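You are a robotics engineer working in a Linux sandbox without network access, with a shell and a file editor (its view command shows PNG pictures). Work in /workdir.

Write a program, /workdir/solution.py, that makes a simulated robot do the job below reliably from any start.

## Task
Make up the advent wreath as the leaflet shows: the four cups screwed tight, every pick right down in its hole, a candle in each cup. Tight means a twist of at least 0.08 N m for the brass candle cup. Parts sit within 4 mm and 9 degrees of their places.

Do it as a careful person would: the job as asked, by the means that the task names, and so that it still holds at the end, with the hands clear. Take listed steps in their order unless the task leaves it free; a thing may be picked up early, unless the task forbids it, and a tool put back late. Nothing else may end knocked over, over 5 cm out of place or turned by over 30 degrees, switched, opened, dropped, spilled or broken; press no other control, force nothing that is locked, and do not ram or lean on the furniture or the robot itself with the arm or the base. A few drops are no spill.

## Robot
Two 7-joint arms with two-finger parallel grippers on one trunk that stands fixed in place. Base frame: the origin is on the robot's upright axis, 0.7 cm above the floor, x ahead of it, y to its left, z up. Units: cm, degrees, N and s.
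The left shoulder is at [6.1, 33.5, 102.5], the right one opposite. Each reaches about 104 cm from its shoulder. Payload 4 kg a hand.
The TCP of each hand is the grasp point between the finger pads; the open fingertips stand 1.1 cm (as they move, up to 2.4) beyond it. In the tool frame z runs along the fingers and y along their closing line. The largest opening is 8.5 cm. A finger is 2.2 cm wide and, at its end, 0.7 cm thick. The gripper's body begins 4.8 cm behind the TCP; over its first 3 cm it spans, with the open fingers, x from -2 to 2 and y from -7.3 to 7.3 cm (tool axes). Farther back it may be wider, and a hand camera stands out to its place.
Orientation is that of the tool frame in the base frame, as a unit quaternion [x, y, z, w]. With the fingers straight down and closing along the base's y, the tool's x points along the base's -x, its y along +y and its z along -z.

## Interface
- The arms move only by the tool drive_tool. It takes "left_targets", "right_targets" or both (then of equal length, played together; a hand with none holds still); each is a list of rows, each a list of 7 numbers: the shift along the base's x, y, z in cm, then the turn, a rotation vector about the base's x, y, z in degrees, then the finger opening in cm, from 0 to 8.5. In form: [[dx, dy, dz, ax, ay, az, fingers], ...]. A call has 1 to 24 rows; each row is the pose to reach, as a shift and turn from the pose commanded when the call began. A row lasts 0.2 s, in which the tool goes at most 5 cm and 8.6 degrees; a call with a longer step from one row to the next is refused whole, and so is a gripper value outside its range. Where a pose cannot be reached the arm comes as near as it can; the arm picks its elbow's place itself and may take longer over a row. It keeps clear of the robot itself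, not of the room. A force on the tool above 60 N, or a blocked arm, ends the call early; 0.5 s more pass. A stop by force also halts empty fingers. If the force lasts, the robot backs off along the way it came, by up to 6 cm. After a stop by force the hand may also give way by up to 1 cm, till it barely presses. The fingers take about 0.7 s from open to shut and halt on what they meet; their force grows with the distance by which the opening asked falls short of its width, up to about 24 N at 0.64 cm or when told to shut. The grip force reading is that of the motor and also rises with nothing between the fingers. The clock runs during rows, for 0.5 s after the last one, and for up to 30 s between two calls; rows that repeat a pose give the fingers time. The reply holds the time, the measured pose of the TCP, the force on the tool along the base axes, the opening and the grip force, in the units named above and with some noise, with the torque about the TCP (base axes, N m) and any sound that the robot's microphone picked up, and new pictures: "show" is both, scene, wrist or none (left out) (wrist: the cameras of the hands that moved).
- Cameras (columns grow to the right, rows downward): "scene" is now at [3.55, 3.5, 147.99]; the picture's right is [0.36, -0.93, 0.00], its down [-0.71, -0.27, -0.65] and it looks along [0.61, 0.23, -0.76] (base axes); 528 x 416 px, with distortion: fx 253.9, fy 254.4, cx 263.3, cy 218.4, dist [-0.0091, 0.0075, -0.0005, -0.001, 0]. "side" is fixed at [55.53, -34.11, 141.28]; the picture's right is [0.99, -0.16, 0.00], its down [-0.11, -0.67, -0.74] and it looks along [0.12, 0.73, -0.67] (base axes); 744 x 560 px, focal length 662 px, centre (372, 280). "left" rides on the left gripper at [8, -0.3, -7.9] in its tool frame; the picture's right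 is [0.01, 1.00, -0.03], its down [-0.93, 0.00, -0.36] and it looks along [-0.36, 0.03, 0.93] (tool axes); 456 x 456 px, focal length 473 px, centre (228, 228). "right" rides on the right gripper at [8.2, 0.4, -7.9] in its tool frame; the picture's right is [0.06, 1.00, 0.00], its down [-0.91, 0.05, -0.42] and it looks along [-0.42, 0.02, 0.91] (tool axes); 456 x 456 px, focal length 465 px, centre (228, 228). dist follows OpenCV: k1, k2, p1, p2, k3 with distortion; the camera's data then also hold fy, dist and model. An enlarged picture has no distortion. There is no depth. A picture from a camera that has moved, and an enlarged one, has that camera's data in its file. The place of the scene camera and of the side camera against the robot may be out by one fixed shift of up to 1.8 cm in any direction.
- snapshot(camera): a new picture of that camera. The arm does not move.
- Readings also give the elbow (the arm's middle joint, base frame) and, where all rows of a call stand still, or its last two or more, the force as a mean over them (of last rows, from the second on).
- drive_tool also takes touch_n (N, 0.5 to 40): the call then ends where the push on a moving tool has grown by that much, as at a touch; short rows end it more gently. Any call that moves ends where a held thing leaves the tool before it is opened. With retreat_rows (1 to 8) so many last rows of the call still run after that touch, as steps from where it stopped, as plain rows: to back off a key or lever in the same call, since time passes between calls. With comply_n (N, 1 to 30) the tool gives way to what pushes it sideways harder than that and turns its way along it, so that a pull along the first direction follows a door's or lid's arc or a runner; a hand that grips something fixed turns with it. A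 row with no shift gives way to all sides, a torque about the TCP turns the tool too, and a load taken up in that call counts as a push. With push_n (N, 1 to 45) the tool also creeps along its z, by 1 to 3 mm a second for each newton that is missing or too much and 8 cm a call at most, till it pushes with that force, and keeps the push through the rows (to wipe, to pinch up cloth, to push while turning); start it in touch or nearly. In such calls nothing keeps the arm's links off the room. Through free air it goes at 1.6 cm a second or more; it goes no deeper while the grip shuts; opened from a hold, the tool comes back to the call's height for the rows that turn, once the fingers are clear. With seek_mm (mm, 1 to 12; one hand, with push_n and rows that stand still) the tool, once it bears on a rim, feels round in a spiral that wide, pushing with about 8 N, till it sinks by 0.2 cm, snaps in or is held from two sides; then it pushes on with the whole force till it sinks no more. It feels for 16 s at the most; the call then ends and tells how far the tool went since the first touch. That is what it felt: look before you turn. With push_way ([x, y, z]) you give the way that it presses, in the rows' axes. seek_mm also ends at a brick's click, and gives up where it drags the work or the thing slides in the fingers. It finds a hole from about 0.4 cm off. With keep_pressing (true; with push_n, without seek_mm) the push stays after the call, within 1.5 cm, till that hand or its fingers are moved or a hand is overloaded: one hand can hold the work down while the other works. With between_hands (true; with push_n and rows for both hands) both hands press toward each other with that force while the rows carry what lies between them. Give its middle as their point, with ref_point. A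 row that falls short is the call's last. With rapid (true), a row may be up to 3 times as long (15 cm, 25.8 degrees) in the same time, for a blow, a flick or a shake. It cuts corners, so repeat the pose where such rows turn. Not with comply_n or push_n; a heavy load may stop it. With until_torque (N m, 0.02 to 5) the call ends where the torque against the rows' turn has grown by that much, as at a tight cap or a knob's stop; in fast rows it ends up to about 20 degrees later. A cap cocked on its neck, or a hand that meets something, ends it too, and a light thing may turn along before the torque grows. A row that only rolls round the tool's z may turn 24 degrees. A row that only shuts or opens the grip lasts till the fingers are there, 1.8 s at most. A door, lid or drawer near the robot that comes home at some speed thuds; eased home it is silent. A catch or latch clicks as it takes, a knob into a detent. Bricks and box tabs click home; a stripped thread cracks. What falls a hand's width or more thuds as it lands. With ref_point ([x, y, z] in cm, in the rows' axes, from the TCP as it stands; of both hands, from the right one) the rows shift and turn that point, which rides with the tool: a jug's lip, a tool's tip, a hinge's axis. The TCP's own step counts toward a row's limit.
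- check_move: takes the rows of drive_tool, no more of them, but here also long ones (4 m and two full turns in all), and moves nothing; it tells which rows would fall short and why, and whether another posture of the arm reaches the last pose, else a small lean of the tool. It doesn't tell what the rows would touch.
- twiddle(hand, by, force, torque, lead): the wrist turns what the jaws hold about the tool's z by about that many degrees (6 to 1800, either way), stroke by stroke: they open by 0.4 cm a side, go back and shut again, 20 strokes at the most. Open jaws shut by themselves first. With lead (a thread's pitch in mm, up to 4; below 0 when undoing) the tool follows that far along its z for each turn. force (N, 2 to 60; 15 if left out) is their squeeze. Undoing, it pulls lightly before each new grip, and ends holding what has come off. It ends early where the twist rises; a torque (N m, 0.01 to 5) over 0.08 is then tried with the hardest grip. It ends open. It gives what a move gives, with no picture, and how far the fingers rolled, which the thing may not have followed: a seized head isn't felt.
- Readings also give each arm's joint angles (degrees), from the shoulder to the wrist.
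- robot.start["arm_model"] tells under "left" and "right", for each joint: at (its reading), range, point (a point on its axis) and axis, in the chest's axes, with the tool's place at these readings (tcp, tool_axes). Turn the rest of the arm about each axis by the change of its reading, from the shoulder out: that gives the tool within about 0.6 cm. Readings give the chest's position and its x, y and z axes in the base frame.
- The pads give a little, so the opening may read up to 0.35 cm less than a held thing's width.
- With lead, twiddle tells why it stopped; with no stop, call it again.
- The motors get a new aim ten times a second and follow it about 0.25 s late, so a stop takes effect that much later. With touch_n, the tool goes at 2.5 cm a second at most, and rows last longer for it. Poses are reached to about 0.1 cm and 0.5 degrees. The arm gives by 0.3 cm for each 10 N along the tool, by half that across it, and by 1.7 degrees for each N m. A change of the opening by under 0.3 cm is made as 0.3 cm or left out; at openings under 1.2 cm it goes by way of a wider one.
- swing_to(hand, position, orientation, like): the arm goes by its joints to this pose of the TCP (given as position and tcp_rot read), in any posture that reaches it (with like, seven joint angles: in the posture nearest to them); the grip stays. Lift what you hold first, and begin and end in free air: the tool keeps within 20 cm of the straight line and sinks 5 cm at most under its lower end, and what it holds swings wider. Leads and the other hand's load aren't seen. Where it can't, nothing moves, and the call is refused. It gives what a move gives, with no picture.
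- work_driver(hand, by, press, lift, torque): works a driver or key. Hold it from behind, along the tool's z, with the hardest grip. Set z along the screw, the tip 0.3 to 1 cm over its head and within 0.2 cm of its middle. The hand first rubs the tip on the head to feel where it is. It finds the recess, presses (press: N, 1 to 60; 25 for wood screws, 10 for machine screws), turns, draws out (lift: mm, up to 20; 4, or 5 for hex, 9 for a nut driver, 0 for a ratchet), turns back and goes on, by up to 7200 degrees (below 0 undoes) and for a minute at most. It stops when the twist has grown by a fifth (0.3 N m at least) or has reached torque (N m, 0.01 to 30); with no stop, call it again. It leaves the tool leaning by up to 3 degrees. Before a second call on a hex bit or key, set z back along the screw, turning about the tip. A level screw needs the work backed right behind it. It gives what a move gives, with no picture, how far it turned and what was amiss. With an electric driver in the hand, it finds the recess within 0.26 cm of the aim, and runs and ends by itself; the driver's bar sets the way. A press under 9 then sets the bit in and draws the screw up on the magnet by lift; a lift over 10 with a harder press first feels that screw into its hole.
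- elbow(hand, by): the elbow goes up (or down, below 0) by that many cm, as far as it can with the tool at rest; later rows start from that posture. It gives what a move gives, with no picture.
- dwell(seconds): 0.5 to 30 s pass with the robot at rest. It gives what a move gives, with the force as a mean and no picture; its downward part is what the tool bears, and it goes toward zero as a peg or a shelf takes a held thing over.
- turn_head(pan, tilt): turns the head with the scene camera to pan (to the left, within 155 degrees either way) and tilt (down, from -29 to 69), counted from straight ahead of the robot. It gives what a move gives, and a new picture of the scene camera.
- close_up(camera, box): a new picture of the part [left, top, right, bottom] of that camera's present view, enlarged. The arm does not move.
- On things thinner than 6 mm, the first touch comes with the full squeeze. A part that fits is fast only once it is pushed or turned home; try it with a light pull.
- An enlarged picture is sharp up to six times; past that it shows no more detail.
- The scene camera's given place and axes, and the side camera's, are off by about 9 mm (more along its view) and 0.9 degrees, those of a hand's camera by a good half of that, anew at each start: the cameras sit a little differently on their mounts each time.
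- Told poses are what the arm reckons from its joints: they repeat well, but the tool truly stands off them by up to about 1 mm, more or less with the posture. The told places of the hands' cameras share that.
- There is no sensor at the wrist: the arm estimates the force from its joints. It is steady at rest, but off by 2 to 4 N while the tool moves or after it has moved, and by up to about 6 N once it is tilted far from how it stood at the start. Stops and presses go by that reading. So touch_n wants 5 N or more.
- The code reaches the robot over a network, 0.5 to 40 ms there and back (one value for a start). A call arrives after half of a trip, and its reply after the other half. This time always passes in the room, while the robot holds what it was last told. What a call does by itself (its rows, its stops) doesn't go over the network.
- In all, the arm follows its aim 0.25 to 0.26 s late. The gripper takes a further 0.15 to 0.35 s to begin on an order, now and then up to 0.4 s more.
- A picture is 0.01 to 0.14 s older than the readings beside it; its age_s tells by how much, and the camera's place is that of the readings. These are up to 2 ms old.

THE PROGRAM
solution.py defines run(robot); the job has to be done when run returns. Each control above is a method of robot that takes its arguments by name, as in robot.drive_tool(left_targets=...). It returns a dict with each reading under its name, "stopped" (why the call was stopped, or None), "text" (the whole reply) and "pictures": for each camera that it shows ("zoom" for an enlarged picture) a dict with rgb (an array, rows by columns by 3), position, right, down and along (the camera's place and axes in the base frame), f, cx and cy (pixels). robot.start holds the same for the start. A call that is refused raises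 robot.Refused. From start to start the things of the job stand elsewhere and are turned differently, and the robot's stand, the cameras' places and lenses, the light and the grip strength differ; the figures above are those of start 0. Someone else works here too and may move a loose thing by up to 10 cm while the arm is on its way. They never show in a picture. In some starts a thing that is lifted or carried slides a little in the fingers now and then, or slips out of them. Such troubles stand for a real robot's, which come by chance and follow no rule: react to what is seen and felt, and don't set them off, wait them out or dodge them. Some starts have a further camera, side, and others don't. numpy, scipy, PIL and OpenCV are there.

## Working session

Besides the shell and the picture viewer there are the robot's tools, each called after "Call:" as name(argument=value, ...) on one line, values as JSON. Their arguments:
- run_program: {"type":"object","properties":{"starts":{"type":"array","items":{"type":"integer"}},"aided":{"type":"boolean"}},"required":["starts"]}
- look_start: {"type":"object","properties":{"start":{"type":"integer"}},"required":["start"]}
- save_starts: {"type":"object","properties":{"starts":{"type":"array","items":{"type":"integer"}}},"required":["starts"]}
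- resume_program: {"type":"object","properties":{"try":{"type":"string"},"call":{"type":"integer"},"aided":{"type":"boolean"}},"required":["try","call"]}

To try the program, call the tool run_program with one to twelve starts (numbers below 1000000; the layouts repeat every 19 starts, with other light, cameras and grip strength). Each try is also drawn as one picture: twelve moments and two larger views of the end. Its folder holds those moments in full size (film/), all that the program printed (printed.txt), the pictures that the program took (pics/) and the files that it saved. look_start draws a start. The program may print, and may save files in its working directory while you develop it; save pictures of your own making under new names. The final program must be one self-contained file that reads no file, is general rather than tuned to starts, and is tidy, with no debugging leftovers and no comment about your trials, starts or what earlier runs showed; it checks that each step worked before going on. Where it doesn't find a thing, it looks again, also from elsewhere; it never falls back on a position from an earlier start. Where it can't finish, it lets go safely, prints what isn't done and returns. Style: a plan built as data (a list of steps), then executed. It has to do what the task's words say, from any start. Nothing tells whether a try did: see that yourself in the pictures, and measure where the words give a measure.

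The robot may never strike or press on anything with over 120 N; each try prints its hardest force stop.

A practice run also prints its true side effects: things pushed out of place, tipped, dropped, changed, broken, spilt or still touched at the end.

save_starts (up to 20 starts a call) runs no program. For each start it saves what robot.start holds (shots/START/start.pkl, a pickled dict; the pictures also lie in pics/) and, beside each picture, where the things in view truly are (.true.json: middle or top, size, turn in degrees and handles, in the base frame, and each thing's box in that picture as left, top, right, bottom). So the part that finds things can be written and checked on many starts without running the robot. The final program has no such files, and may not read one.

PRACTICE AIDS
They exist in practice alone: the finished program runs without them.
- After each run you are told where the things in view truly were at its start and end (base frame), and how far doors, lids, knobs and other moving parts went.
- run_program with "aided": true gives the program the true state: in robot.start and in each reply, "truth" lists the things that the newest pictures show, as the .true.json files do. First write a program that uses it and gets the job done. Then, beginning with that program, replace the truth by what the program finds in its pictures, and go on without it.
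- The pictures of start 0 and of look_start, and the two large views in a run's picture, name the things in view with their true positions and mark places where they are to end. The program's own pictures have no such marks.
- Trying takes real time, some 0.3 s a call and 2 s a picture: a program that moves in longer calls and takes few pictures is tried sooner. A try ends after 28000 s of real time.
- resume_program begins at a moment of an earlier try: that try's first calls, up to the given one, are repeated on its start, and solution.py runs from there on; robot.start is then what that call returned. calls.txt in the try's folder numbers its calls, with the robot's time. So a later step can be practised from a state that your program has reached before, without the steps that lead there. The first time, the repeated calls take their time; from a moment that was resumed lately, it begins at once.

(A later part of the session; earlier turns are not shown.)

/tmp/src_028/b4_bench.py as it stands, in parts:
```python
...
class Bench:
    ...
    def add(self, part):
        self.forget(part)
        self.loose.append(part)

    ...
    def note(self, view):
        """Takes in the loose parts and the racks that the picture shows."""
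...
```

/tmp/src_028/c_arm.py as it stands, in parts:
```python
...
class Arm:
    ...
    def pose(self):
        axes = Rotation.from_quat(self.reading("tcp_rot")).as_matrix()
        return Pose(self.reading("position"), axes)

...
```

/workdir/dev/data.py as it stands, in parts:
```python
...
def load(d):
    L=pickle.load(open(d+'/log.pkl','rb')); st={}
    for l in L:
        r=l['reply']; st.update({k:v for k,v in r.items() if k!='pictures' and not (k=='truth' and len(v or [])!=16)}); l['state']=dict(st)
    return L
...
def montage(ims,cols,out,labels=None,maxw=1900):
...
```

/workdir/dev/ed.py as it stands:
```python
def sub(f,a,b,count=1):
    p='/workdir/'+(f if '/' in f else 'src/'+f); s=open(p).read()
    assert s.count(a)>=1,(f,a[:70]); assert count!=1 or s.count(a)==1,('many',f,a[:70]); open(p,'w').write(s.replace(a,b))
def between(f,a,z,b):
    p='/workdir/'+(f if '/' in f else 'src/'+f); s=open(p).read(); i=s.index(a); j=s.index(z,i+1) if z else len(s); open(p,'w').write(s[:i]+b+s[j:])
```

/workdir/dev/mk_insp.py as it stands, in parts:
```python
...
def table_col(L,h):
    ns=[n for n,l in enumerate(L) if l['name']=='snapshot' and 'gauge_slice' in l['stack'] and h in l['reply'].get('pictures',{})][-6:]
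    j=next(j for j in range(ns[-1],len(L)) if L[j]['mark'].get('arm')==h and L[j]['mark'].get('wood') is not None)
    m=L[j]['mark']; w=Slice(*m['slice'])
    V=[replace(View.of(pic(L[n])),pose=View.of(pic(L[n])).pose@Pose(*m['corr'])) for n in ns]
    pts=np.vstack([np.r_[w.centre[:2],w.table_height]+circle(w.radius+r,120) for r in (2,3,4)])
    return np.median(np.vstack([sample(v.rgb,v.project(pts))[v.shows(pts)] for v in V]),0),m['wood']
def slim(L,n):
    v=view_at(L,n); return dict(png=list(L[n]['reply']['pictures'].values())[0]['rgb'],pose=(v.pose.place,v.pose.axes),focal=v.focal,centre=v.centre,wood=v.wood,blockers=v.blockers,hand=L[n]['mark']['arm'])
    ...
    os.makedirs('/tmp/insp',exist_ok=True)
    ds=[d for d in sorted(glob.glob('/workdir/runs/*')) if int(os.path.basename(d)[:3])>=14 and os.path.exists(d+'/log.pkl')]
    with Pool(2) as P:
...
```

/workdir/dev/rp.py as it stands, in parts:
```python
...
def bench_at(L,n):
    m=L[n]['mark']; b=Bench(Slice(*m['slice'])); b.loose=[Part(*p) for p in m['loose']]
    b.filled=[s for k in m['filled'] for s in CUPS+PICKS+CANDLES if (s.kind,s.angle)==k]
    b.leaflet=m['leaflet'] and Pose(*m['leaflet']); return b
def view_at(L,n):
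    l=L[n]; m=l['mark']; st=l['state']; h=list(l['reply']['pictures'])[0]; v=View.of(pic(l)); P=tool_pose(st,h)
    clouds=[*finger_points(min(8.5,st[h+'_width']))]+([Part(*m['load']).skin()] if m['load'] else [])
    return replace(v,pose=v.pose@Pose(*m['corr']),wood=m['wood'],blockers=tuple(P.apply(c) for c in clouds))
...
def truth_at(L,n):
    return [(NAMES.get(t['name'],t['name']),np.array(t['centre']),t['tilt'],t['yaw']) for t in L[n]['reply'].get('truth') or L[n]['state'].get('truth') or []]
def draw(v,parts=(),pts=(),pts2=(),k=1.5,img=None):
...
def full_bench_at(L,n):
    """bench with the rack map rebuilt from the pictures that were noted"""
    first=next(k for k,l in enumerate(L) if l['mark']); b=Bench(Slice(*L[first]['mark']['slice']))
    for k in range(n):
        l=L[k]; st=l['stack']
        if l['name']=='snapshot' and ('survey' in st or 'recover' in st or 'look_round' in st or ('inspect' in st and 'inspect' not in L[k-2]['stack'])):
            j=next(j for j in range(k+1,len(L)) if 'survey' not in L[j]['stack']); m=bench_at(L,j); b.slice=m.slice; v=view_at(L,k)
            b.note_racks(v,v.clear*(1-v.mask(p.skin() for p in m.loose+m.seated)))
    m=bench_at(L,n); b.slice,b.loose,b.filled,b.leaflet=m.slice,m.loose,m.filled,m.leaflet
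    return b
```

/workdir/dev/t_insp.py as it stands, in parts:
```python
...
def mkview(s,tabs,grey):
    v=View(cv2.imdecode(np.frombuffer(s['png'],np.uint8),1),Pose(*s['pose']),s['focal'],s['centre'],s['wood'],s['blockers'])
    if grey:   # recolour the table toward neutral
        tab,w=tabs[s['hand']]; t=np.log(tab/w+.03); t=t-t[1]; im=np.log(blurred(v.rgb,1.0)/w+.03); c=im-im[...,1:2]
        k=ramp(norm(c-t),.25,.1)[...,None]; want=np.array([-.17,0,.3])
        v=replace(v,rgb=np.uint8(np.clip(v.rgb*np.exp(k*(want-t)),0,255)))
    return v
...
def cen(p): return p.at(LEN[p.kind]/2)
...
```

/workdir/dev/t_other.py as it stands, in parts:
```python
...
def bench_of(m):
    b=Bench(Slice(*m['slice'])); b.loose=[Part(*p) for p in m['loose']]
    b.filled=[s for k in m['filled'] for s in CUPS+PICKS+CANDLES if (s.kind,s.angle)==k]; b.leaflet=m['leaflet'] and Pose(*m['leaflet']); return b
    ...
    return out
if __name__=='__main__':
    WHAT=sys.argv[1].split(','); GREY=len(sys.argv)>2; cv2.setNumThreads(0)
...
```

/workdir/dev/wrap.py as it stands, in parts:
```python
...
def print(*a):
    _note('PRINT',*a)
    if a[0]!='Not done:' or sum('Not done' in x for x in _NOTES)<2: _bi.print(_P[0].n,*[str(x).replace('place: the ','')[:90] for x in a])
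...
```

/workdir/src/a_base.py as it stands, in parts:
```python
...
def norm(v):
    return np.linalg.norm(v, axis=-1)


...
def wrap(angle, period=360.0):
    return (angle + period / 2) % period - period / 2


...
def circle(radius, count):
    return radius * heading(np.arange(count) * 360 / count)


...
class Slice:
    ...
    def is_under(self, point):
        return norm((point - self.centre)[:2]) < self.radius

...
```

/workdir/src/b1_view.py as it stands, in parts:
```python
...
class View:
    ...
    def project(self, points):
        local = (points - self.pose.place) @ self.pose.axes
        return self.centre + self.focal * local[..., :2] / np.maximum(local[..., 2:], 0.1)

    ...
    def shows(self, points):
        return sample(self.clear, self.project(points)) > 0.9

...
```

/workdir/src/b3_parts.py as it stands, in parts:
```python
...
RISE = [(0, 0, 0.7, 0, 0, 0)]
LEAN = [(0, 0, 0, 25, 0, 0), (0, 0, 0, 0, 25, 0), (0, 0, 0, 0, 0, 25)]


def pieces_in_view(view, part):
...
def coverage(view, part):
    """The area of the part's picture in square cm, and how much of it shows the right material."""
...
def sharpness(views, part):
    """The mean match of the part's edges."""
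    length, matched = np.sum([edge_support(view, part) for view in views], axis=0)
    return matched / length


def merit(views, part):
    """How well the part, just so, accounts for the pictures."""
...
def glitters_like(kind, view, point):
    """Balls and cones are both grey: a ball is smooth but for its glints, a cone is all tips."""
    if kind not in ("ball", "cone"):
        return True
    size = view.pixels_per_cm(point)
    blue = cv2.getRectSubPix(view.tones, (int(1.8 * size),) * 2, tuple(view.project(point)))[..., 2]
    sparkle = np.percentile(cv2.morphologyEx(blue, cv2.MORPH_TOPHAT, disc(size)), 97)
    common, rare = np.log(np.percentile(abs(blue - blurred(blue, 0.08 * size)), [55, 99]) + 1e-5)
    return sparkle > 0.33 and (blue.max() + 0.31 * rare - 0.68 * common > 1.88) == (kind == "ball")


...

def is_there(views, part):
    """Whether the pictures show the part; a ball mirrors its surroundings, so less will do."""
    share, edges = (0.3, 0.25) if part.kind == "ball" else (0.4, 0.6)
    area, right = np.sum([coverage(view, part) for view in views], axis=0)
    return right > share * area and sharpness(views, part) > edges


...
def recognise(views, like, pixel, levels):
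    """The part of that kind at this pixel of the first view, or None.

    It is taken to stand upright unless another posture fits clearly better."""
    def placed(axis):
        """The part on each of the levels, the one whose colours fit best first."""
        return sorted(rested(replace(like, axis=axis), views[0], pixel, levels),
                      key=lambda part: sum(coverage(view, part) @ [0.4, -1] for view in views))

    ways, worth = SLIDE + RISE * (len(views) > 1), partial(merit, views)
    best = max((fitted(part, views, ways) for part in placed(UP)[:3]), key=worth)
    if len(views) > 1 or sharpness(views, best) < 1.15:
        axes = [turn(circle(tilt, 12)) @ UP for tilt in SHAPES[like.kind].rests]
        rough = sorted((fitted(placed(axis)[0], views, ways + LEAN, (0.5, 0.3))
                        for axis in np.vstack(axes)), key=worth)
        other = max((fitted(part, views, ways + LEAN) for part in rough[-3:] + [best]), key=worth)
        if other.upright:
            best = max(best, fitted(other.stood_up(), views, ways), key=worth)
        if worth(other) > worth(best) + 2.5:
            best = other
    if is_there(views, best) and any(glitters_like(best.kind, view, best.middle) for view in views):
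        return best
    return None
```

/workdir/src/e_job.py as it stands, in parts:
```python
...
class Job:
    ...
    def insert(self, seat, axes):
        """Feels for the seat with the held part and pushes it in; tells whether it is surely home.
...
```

View /workdir/v/a.png

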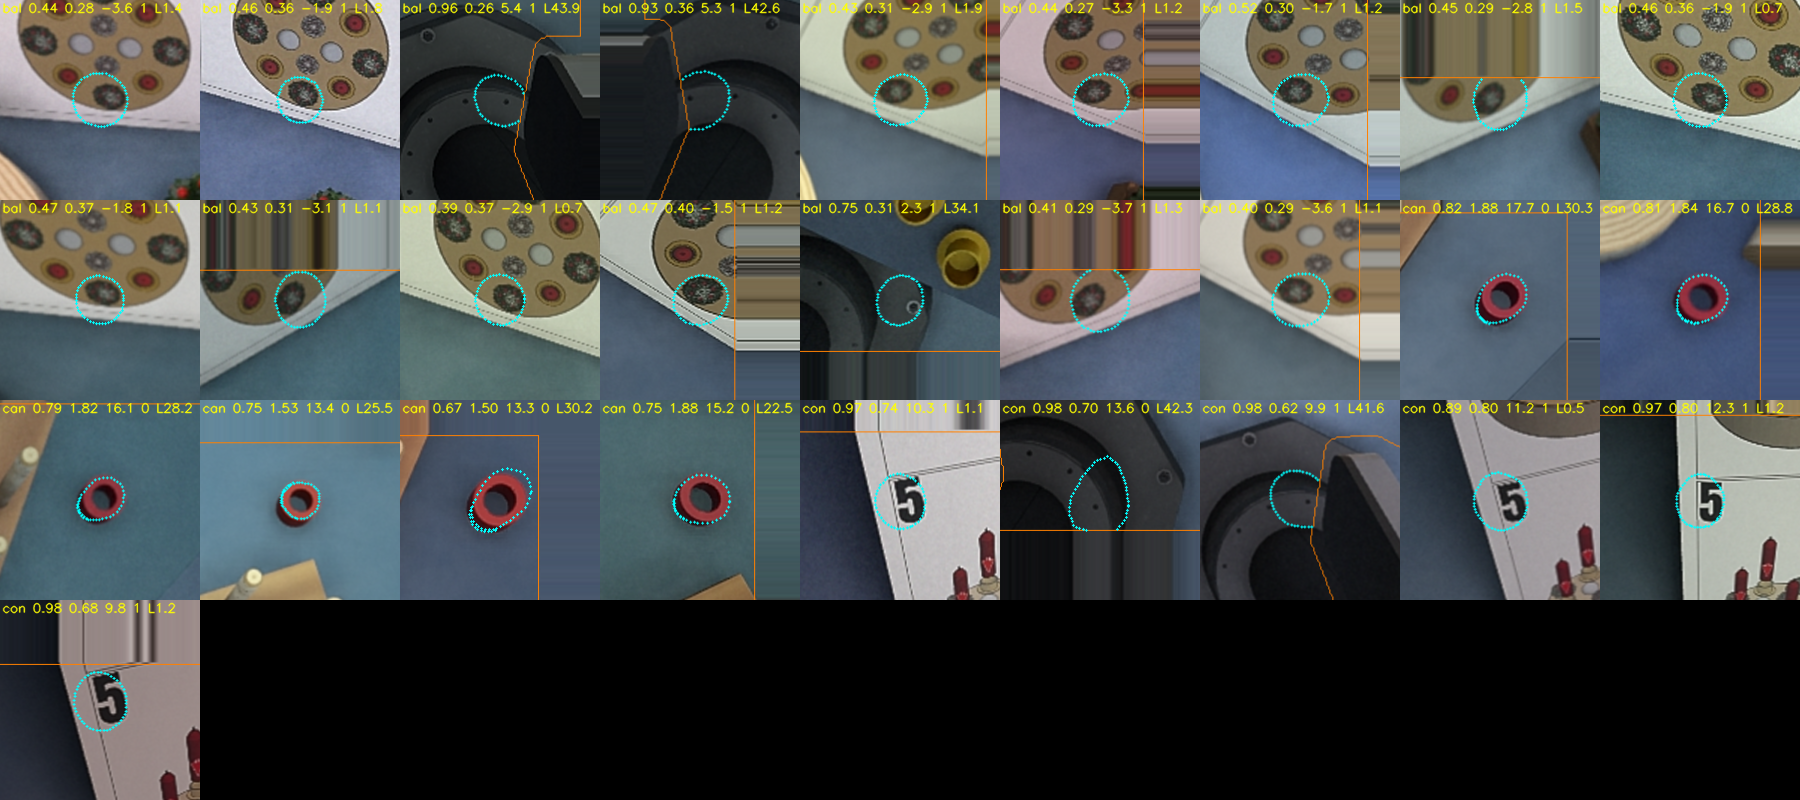

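```bash
cd /workdir/dev && export OMP_NUM_THREADS=1 OPENBLAS_NUM_THREADS=1; cat > mk_rec.py <<'E'
"""dataset of wide views in which a ball or cone is off its rack and not seated"""
from mk_insp import *
def one(d):
    try: L=load(d); tabs={h:table_col(L,h) for h in ('left','right')}
    except Exception as e: return d,repr(e)
    R=[]; T0=truth_at(L,0); seen=set()
    for n,l in enumerate(L):
        if l['name']!='snapshot' or not l['mark'] or l['mark']['wood'] is None: continue
        st=l['stack']
        if not ('recover' in st or 'look_round' in st): continue
        T=truth_at(L,n); b=bench_at(L,n); odd=[t for t in T if t[0] in('ball','cone') and min(norm(t[1]-u[1]) for u in T0)>1 and (t[2]>12 or not b.slice.is_under(t[1]))]
        if not odd: continue
        v=view_at(L,n); odd=[t for t in odd if v.shows(t[1]+circle(3,8)).all() and (key:=(tuple(t[1].round()),tuple((v.pose.place/4).round()))) not in seen and not seen.add(key)]
        if odd: R.append(dict(run=os.path.basename(d),n=n,view=slim(L,n),mark=L[min(n+1,len(L)-1)]['mark'],truth=T,odd=odd,tabs=tabs))
    pickle.dump(R,open(f'/tmp/rec/{os.path.basename(d)}.pkl','wb')); load.cache_clear(); return d,len(R)
if __name__=='__main__':
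    os.makedirs('/tmp/rec',exist_ok=True)
    ds=[d for d in sorted(glob.glob('/workdir/runs/*')) if int(os.path.basename(d)[:3])>=14 and os.path.exists(d+'/log.pkl')]
    with Pool(2) as P: print(sum(r[1] for r in P.imap(one,ds) if isinstance(r[1],int)))
E
cat > t_note.py <<'E'
from t_other import *
def one(f):
    out=[]
    for r in pickle.load(open(f,'rb')):
        b=bench_of(r['mark']); b.loose=[p for p in b.loose if p.kind not in('ball','cone')]; v=mkview(r['view'],r['tabs'],len(sys.argv)>1); b.note(v)
        for t in r['odd']:
            p=min([p for p in b.loose if p.kind==t[0] and norm(v.project(cen(p))-v.project(t[1]))<25],key=lambda p:norm(cen(p)-t[1]),default=None)
            if p: c=coverage(v,p); out.append((r['run'],r['n'],t[0],t[2]<15,True,c[1]/c[0],sharpness([v],p),merit([v],p),None))
            else: out.append((r['run'],r['n'],t[0],t[2]<15,False,0,0,0,cv2.getRectSubPix(draw(v,b.loose,k=1.5),(200,200),tuple(1.5*v.project(t[1])))))
    return out
cv2.setNumThreads(0)
with Pool(2) as P: R=sum(P.map(one,sorted(glob.glob('/tmp/rec/*.pkl')),1),[])
for k in sorted({r[2:4] for r in R}):
    Q=np.array([r[5:8] for r in R if r[2:4]==k and r[4]],float); print(k,'found',len(Q),'missed',sum(r[2:4]==k and not r[4] for r in R),*np.percentile(Q,[0,2,10,50],axis=0))
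G=[r for r in R if not r[4]]
if G: montage([r[-1] for r in G],9,'/workdir/v/a.png',['%s:%d %s'%r[:3] for r in G])
E
python3 mk_rec.py; SRC=/tmp/src_028 python3 t_note.py; SRC=/tmp/src_028 python3 t_note.py grey; python3 t_note.py grey; python3 t_note.py
```

```text
160
('ball', False) found 46 missed 29 [ 0.41  0.42 -1.42] [ 0.42  0.43 -0.63] [0.47 0.58 2.03] [0.57 0.84 6.01]
('ball', False) found 42 missed 33 [ 0.44  0.36 -0.95] [0.51 0.38 1.95] [0.56 0.53 3.09] [0.69 0.8  6.29]
('ball', False) found 46 missed 29 [0.45 0.42 0.74] [0.51 0.42 0.99] [0.55 0.63 4.33] [0.65 0.82 7.35]
('ball', False) found 46 missed 29 [ 0.41  0.42 -0.24] [ 0.42  0.57 -0.14] [0.49 0.64 3.24] [0.56 0.86 6.3 ]Traceback (most recent call last):
  File "/workdir/dev/t_note.py", line 14, in <module>
    Q=np.array([r[5:8] for r in R if r[2:4]==k and r[4]],float); print(k,'found',len(Q),'missed',sum(r[2:4]==k and not r[4] for r in R),*np.percentile(Q,[0,2,10,50],axis=0))
                                                                                                                                         ~~~~~~~~~~~~~^^^^^^^^^^^^^^^^^^^^^^
    return _quantile_unchecked(
        a, q, axis, out, overwrite_input, method, keepdims, weights)
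    return _ureduce(a,
                    func=_quantile_ureduce_func,
    ...<5 lines>...
                    overwrite_input=overwrite_input,
                    method=method)
    r = func(a, **kwargs)
    result = _quantile(arr,
                       quantiles=q,
    ...<2 lines>...
                       out=out,
                       weights=wgt)
    slices_having_nans = np.isnan(arr[-1, ...])
                                  ~~~^^^^^^^^^
IndexError: index -1 is out of bounds for axis 0 with size 0
Traceback (most recent call last):
  File "/workdir/dev/t_note.py", line 14, in <module>
    Q=np.array([r[5:8] for r in R if r[2:4]==k and r[4]],float); print(k,'found',len(Q),'missed',sum(r[2:4]==k and not r[4] for r in R),*np.percentile(Q,[0,2,10,50],axis=0))
                                                                                                                                         ~~~~~~~~~~~~~^^^^^^^^^^^^^^^^^^^^^^
IndexError: index -1 is out of bounds for axis 0 with size 0
Traceback (most recent call last):
  File "/workdir/dev/t_note.py", line 14, in <module>
    Q=np.array([r[5:8] for r in R if r[2:4]==k and r[4]],float); print(k,'found',len(Q),'missed',sum(r[2:4]==k and not r[4] for r in R),*np.percentile(Q,[0,2,10,50],axis=0))
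                                                                                                                                         ~~~~~~~~~~~~~^^^^^^^^^^^^^^^^^^^^^^
IndexError: index -1 is out of bounds for axis 0 with size 0
Traceback (most recent call last):
  File "/workdir/dev/t_note.py", line 14, in <module>
    Q=np.array([r[5:8] for r in R if r[2:4]==k and r[4]],float); print(k,'found',len(Q),'missed',sum(r[2:4]==k and not r[4] for r in R),*np.percentile(Q,[0,2,10,50],axis=0))
                                                                                                                                         ~~~~~~~~~~~~~^^^^^^^^^^^^^^^^^^^^^^
IndexError: index -1 is out of bounds for axis 0 with size 0
```

View /workdir/v/a.png

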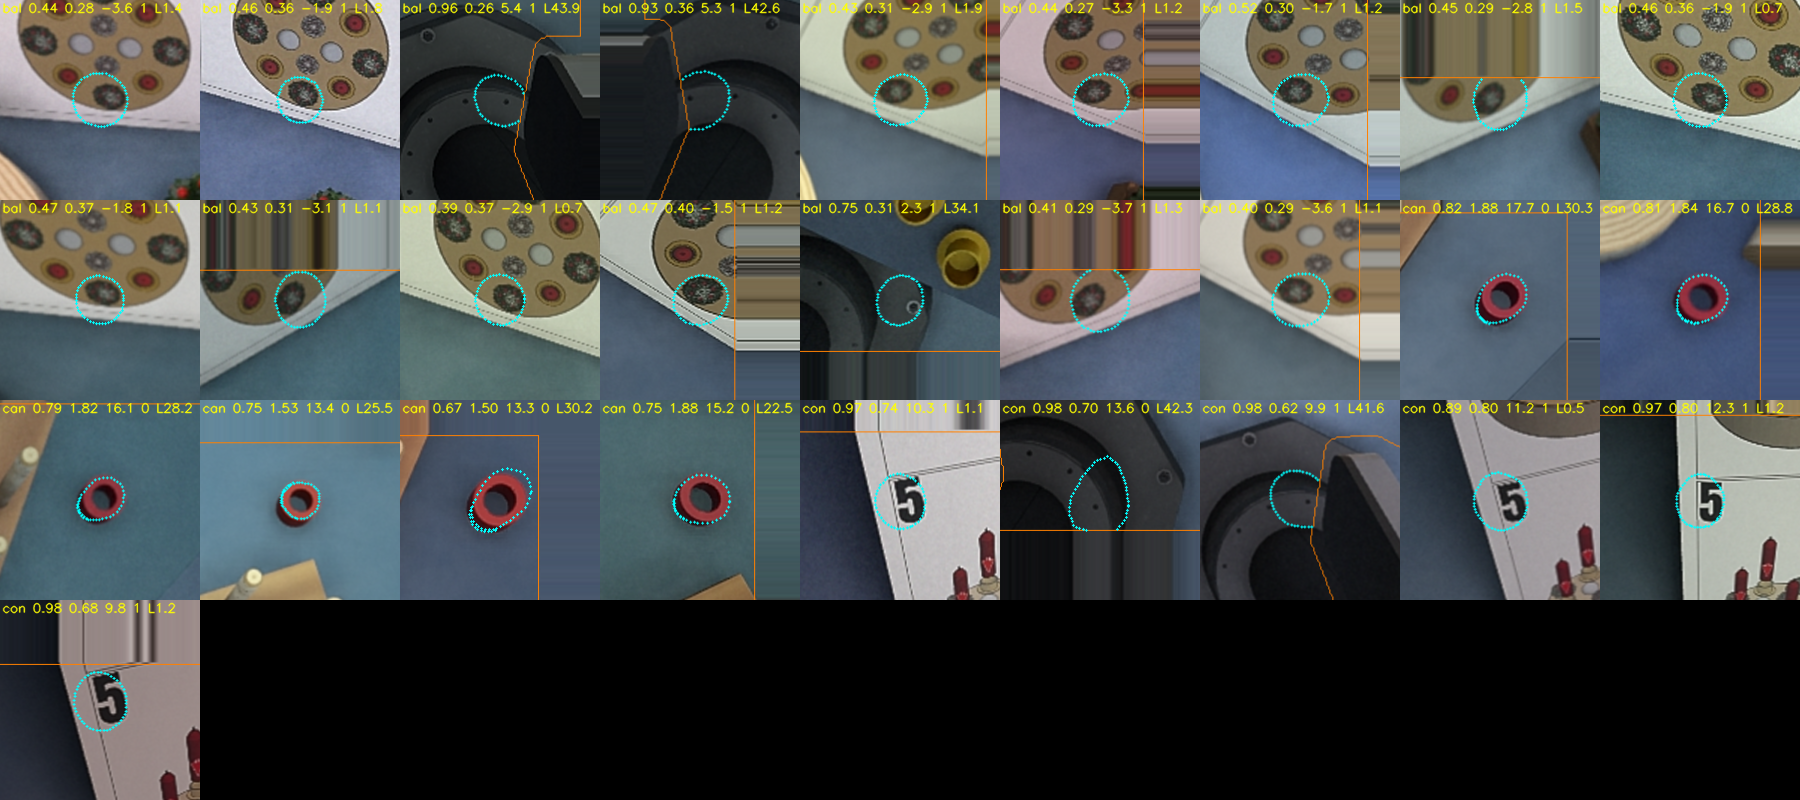

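```bash
cd /workdir/dev && export OMP_NUM_THREADS=1 OPENBLAS_NUM_THREADS=1; sed -i 's/\*np.percentile(Q,\[0,2,10,50\],axis=0))/*(np.percentile(Q,[0,2,10,50],axis=0) if len(Q) else []))/' t_note.py; python3 t_note.py 2>&1 | tail -5
```

```text
('ball', False) found 46 missed 29 [ 0.41  0.42 -0.24] [ 0.42  0.57 -0.14] [0.49 0.64 3.24] [0.56 0.86 6.3 ]
('ball', True) found 0 missed 2
('cone', False) found 66 missed 25 [0.58 0.69 5.4 ] [0.62 0.8  8.05] [ 0.67  0.89 10.88] [ 0.83  1.08 16.35]
('cone', True) found 0 missed 1
```

View /workdir/v/a.png

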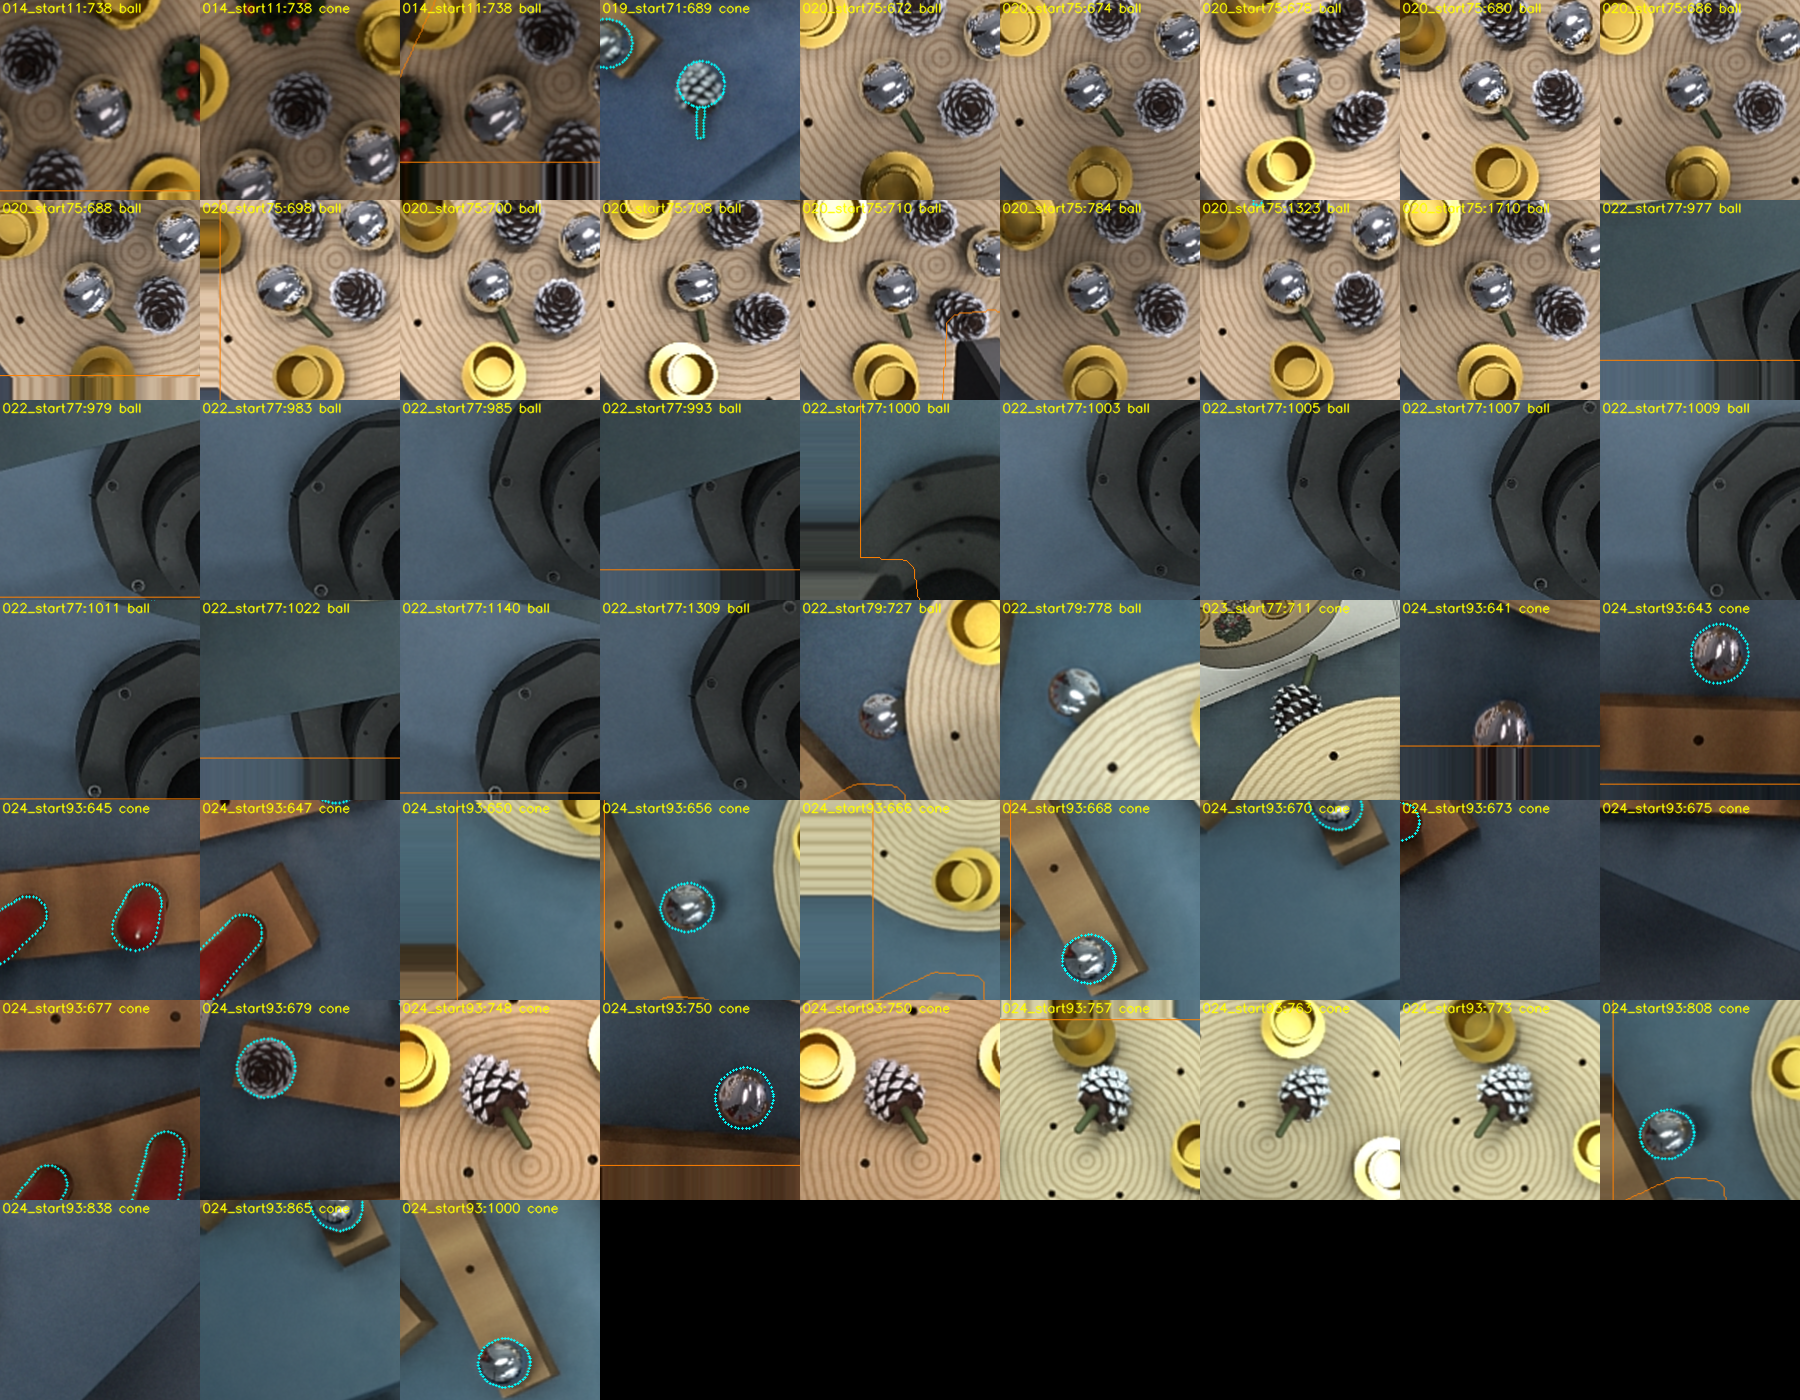

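```bash
cd /workdir/dev && export OMP_NUM_THREADS=1 OPENBLAS_NUM_THREADS=1; python3 - <<'E'
from ed import *
sub('b3_parts.py','def is_there(views, part):','def is_there(views, part, strictness=1.0):')
sub('b3_parts.py','sharpness(views, part) > edges','sharpness(views, part) > strictness * edges')
sub('b3_parts.py','''    if is_there(views, best) and any(glitters_like(best.kind, view, best.middle) for view in views):
        return best
    return None
''','''    strictness = 1.5 if best.upright and best.kind in GREY_KINDS else 1.0
    glitters = any(glitters_like(best.kind, view, best.middle) for view in views)
    return best if glitters and is_there(views, best, strictness) else None
''')
sub('b3_parts.py','if kind not in ("ball", "cone"):','if kind not in GREY_KINDS:')
sub('b3_parts.py','''(0, 0, 0, 0, 0, 25)]
''','''(0, 0, 0, 0, 0, 25)]
GREY_KINDS = ("ball", "cone")       # much else in a room is grey, so these take more proof
''')
E
time python3 t_other.py survey
```

```text
('survey', 'ball') {'ok': 126, 'ghost': 1}
('survey', 'boxwood') {'ok': 252}
('survey', 'candle') {'ok': 249, 'ghost': 6, 'missed': 3}
('survey', 'cone') {'ok': 126, 'ghost': 1}
('survey', 'cup') {'ok': 189}
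014_start2 42 survey candle ghost [ 86. -39.  79.]; 014_start8 49 survey candle missed 7.2; 014_start8 49 survey candle ghost [ 95. -38.  80.]; 021_start91 42 survey cone ghost [ 36. -20.  77.]; 022_start82 42 survey candle ghost [ 89. -29.  80.]; 024_start93 42 survey candle missed 7.0; 024_start93 42 survey candle ghost [100. -32.  75.]; 025_start101 42 survey candle ghost [ 89. -30.  80.]; 025_start108 42 survey ball ghost [ 81. -25.  77.]; 027_start112 49 survey candle missed 6.8; 027_start112 49 survey candle ghost [ 97. -30.  81.]
real	4m13.709s
user	7m50.488s
sys	0m1.496s
```

```bash
cd /workdir && cat dev/tc.py; grep -c . runs/028_start121/calls.txt; python3 - <<'E'
import re,glob,os,sys
sys.path.insert(0,'/workdir/dev')
from rp import *
# slice turn in all logged runs
for d in sorted(glob.glob('/workdir/runs/02[157]_*'))+sorted(glob.glob('/workdir/runs/01[47]_*')):
    if not os.path.exists(d+'/log.pkl'): continue
    L=load(d); ys=[]
    for n,l in enumerate(L):
        t=[t for t in (l['reply'].get('truth') or []) if 'slice' in t['name'] and 'large' in t['name']]
        if t: ys.append((n,t[0]['yaw']))
    ev=[(b[0],round(wrap(b[1]-a[1])),[s for s in L[b[0]]['stack'] if s in('tighten','place')][:1]) for a,b in zip(ys,ys[1:]) if abs(wrap(b[1]-a[1]))>=2]
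    print(d[14:],round(L[-1]['mark']['slice'][2],2) if L[-1]['mark'] else 0,round(wrap(ys[-1][1]-ys[0][1])),ev); load.cache_clear()
E
```

```text
"""tc.py RUN a b : calls with forces"""
from rp import *
np.set_printoptions(precision=2,suppress=True,linewidth=200)
L=run_log(sys.argv[1]); a,b=int(sys.argv[2]),int(sys.argv[3])
for n in range(a,b+1):
    l=L[n]; m=l['mark']; h=m['arm']; st=l['state']; P=tool_pose(st,h); ld=m['load'] and Part(*m['load'])
    T=[t[1:] for t in truth_at(L,n) if ld and t[0]==ld.kind and norm(t[1]-P.place)<6] if l['name']=='snapshot' else ''
    print(n,l['stack'][-2:-1],len(l['args'].get(h+'_targets',[])),l['args'].get('touch_n',''),P.place,ld and ld.moved(P).foot,'F',st[h+'_ft_force'],'w',st[h+'_width'],st[h+'_grip_force'],(l['reply'].get('stopped') or '')[:60],T)
844
021_start78 1.05 -1 []
021_start80 0.95 -13 [(155, -3, ['tighten']), (156, -3, ['tighten']), (231, -3, ['tighten'])]
021_start83 0.94 -13 [(155, -2, ['tighten']), (156, -3, ['tighten']), (157, -2, ['tighten']), (351, -2, ['tighten'])]
021_start86 0.95 -2 []
021_start88 1.08 -1 []
021_start89 0.94 1 []
021_start91 1.05 1 []
021_start92 0.95 0 []
021_start94 0.96 0 []
021_start95 0.92 1 []
021_start96 1.01 1 []
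021_start98 1.07 0 []
025_start100 0.98 -5 [(137, -3, ['tighten'])]
025_start101 0.99 -1 []
025_start102 0.93 -6 [(80, -2, ['tighten']), (394, -2, ['tighten'])]
025_start103 1.02 -1 []
025_start104 1.03 0 []
025_start105 0.95 -2 []
025_start106 1.04 0 []
025_start107 1.08 -1 []
025_start108 0.94 -9 [(256, -2, ['tighten']), (258, -2, ['tighten']), (259, -2, ['tighten']), (343, -2, ['tighten'])]
025_start109 0.97 -1 []
025_start110 1.05 0 []
025_start87 1.04 -3 []
027_start102 0.93 -7 [(234, -3, ['tighten'])]
027_start103 1.03 -1 []
027_start104 1.03 0 []
027_start110 1.05 -1 []
027_start111 0.94 0 []
027_start112 0.99 -1 []
027_start113 0.96 -1 []
027_start114 0.93 0 []
027_start115 1.0 -1 []
027_start87 1.03 -2 []
014_start11 1.04 -1 []
014_start13 0.94 -8 [(121, -2, ['tighten']), (213, -2, ['tighten']), (281, -2, ['tighten'])]
014_start17 0.99 -2 []
014_start2 1.06 1 [(316, 2, ['place'])]
014_start4 0.95 -6 [(139, -2, ['tighten'])]
014_start5 0.99 -2 []
014_start6 0.98 0 []
014_start7 0.92 -39 [(146, -2, ['tighten']), (147, -4, ['tighten']), (148, -3, ['tighten']), (149, -4, ['tighten']), (150, -4, ['tighten']), (151, -2, ['tighten']), (228, -3, ['tighten']), (229, -3, ['tighten']), (230, -3, ['tighten']), (231, -3, ['tighten']), (232, -3, ['tighten']), (300, -3, ['tighten'])]
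014_start8 1.03 -1 []
014_start9 1.03 -1 []
017_start53 1.05 0 []
017_start7 0.93 -7 [(236, -2, ['tighten']), (305, -3, ['tighten']), (372, -3, ['tighten'])]
```

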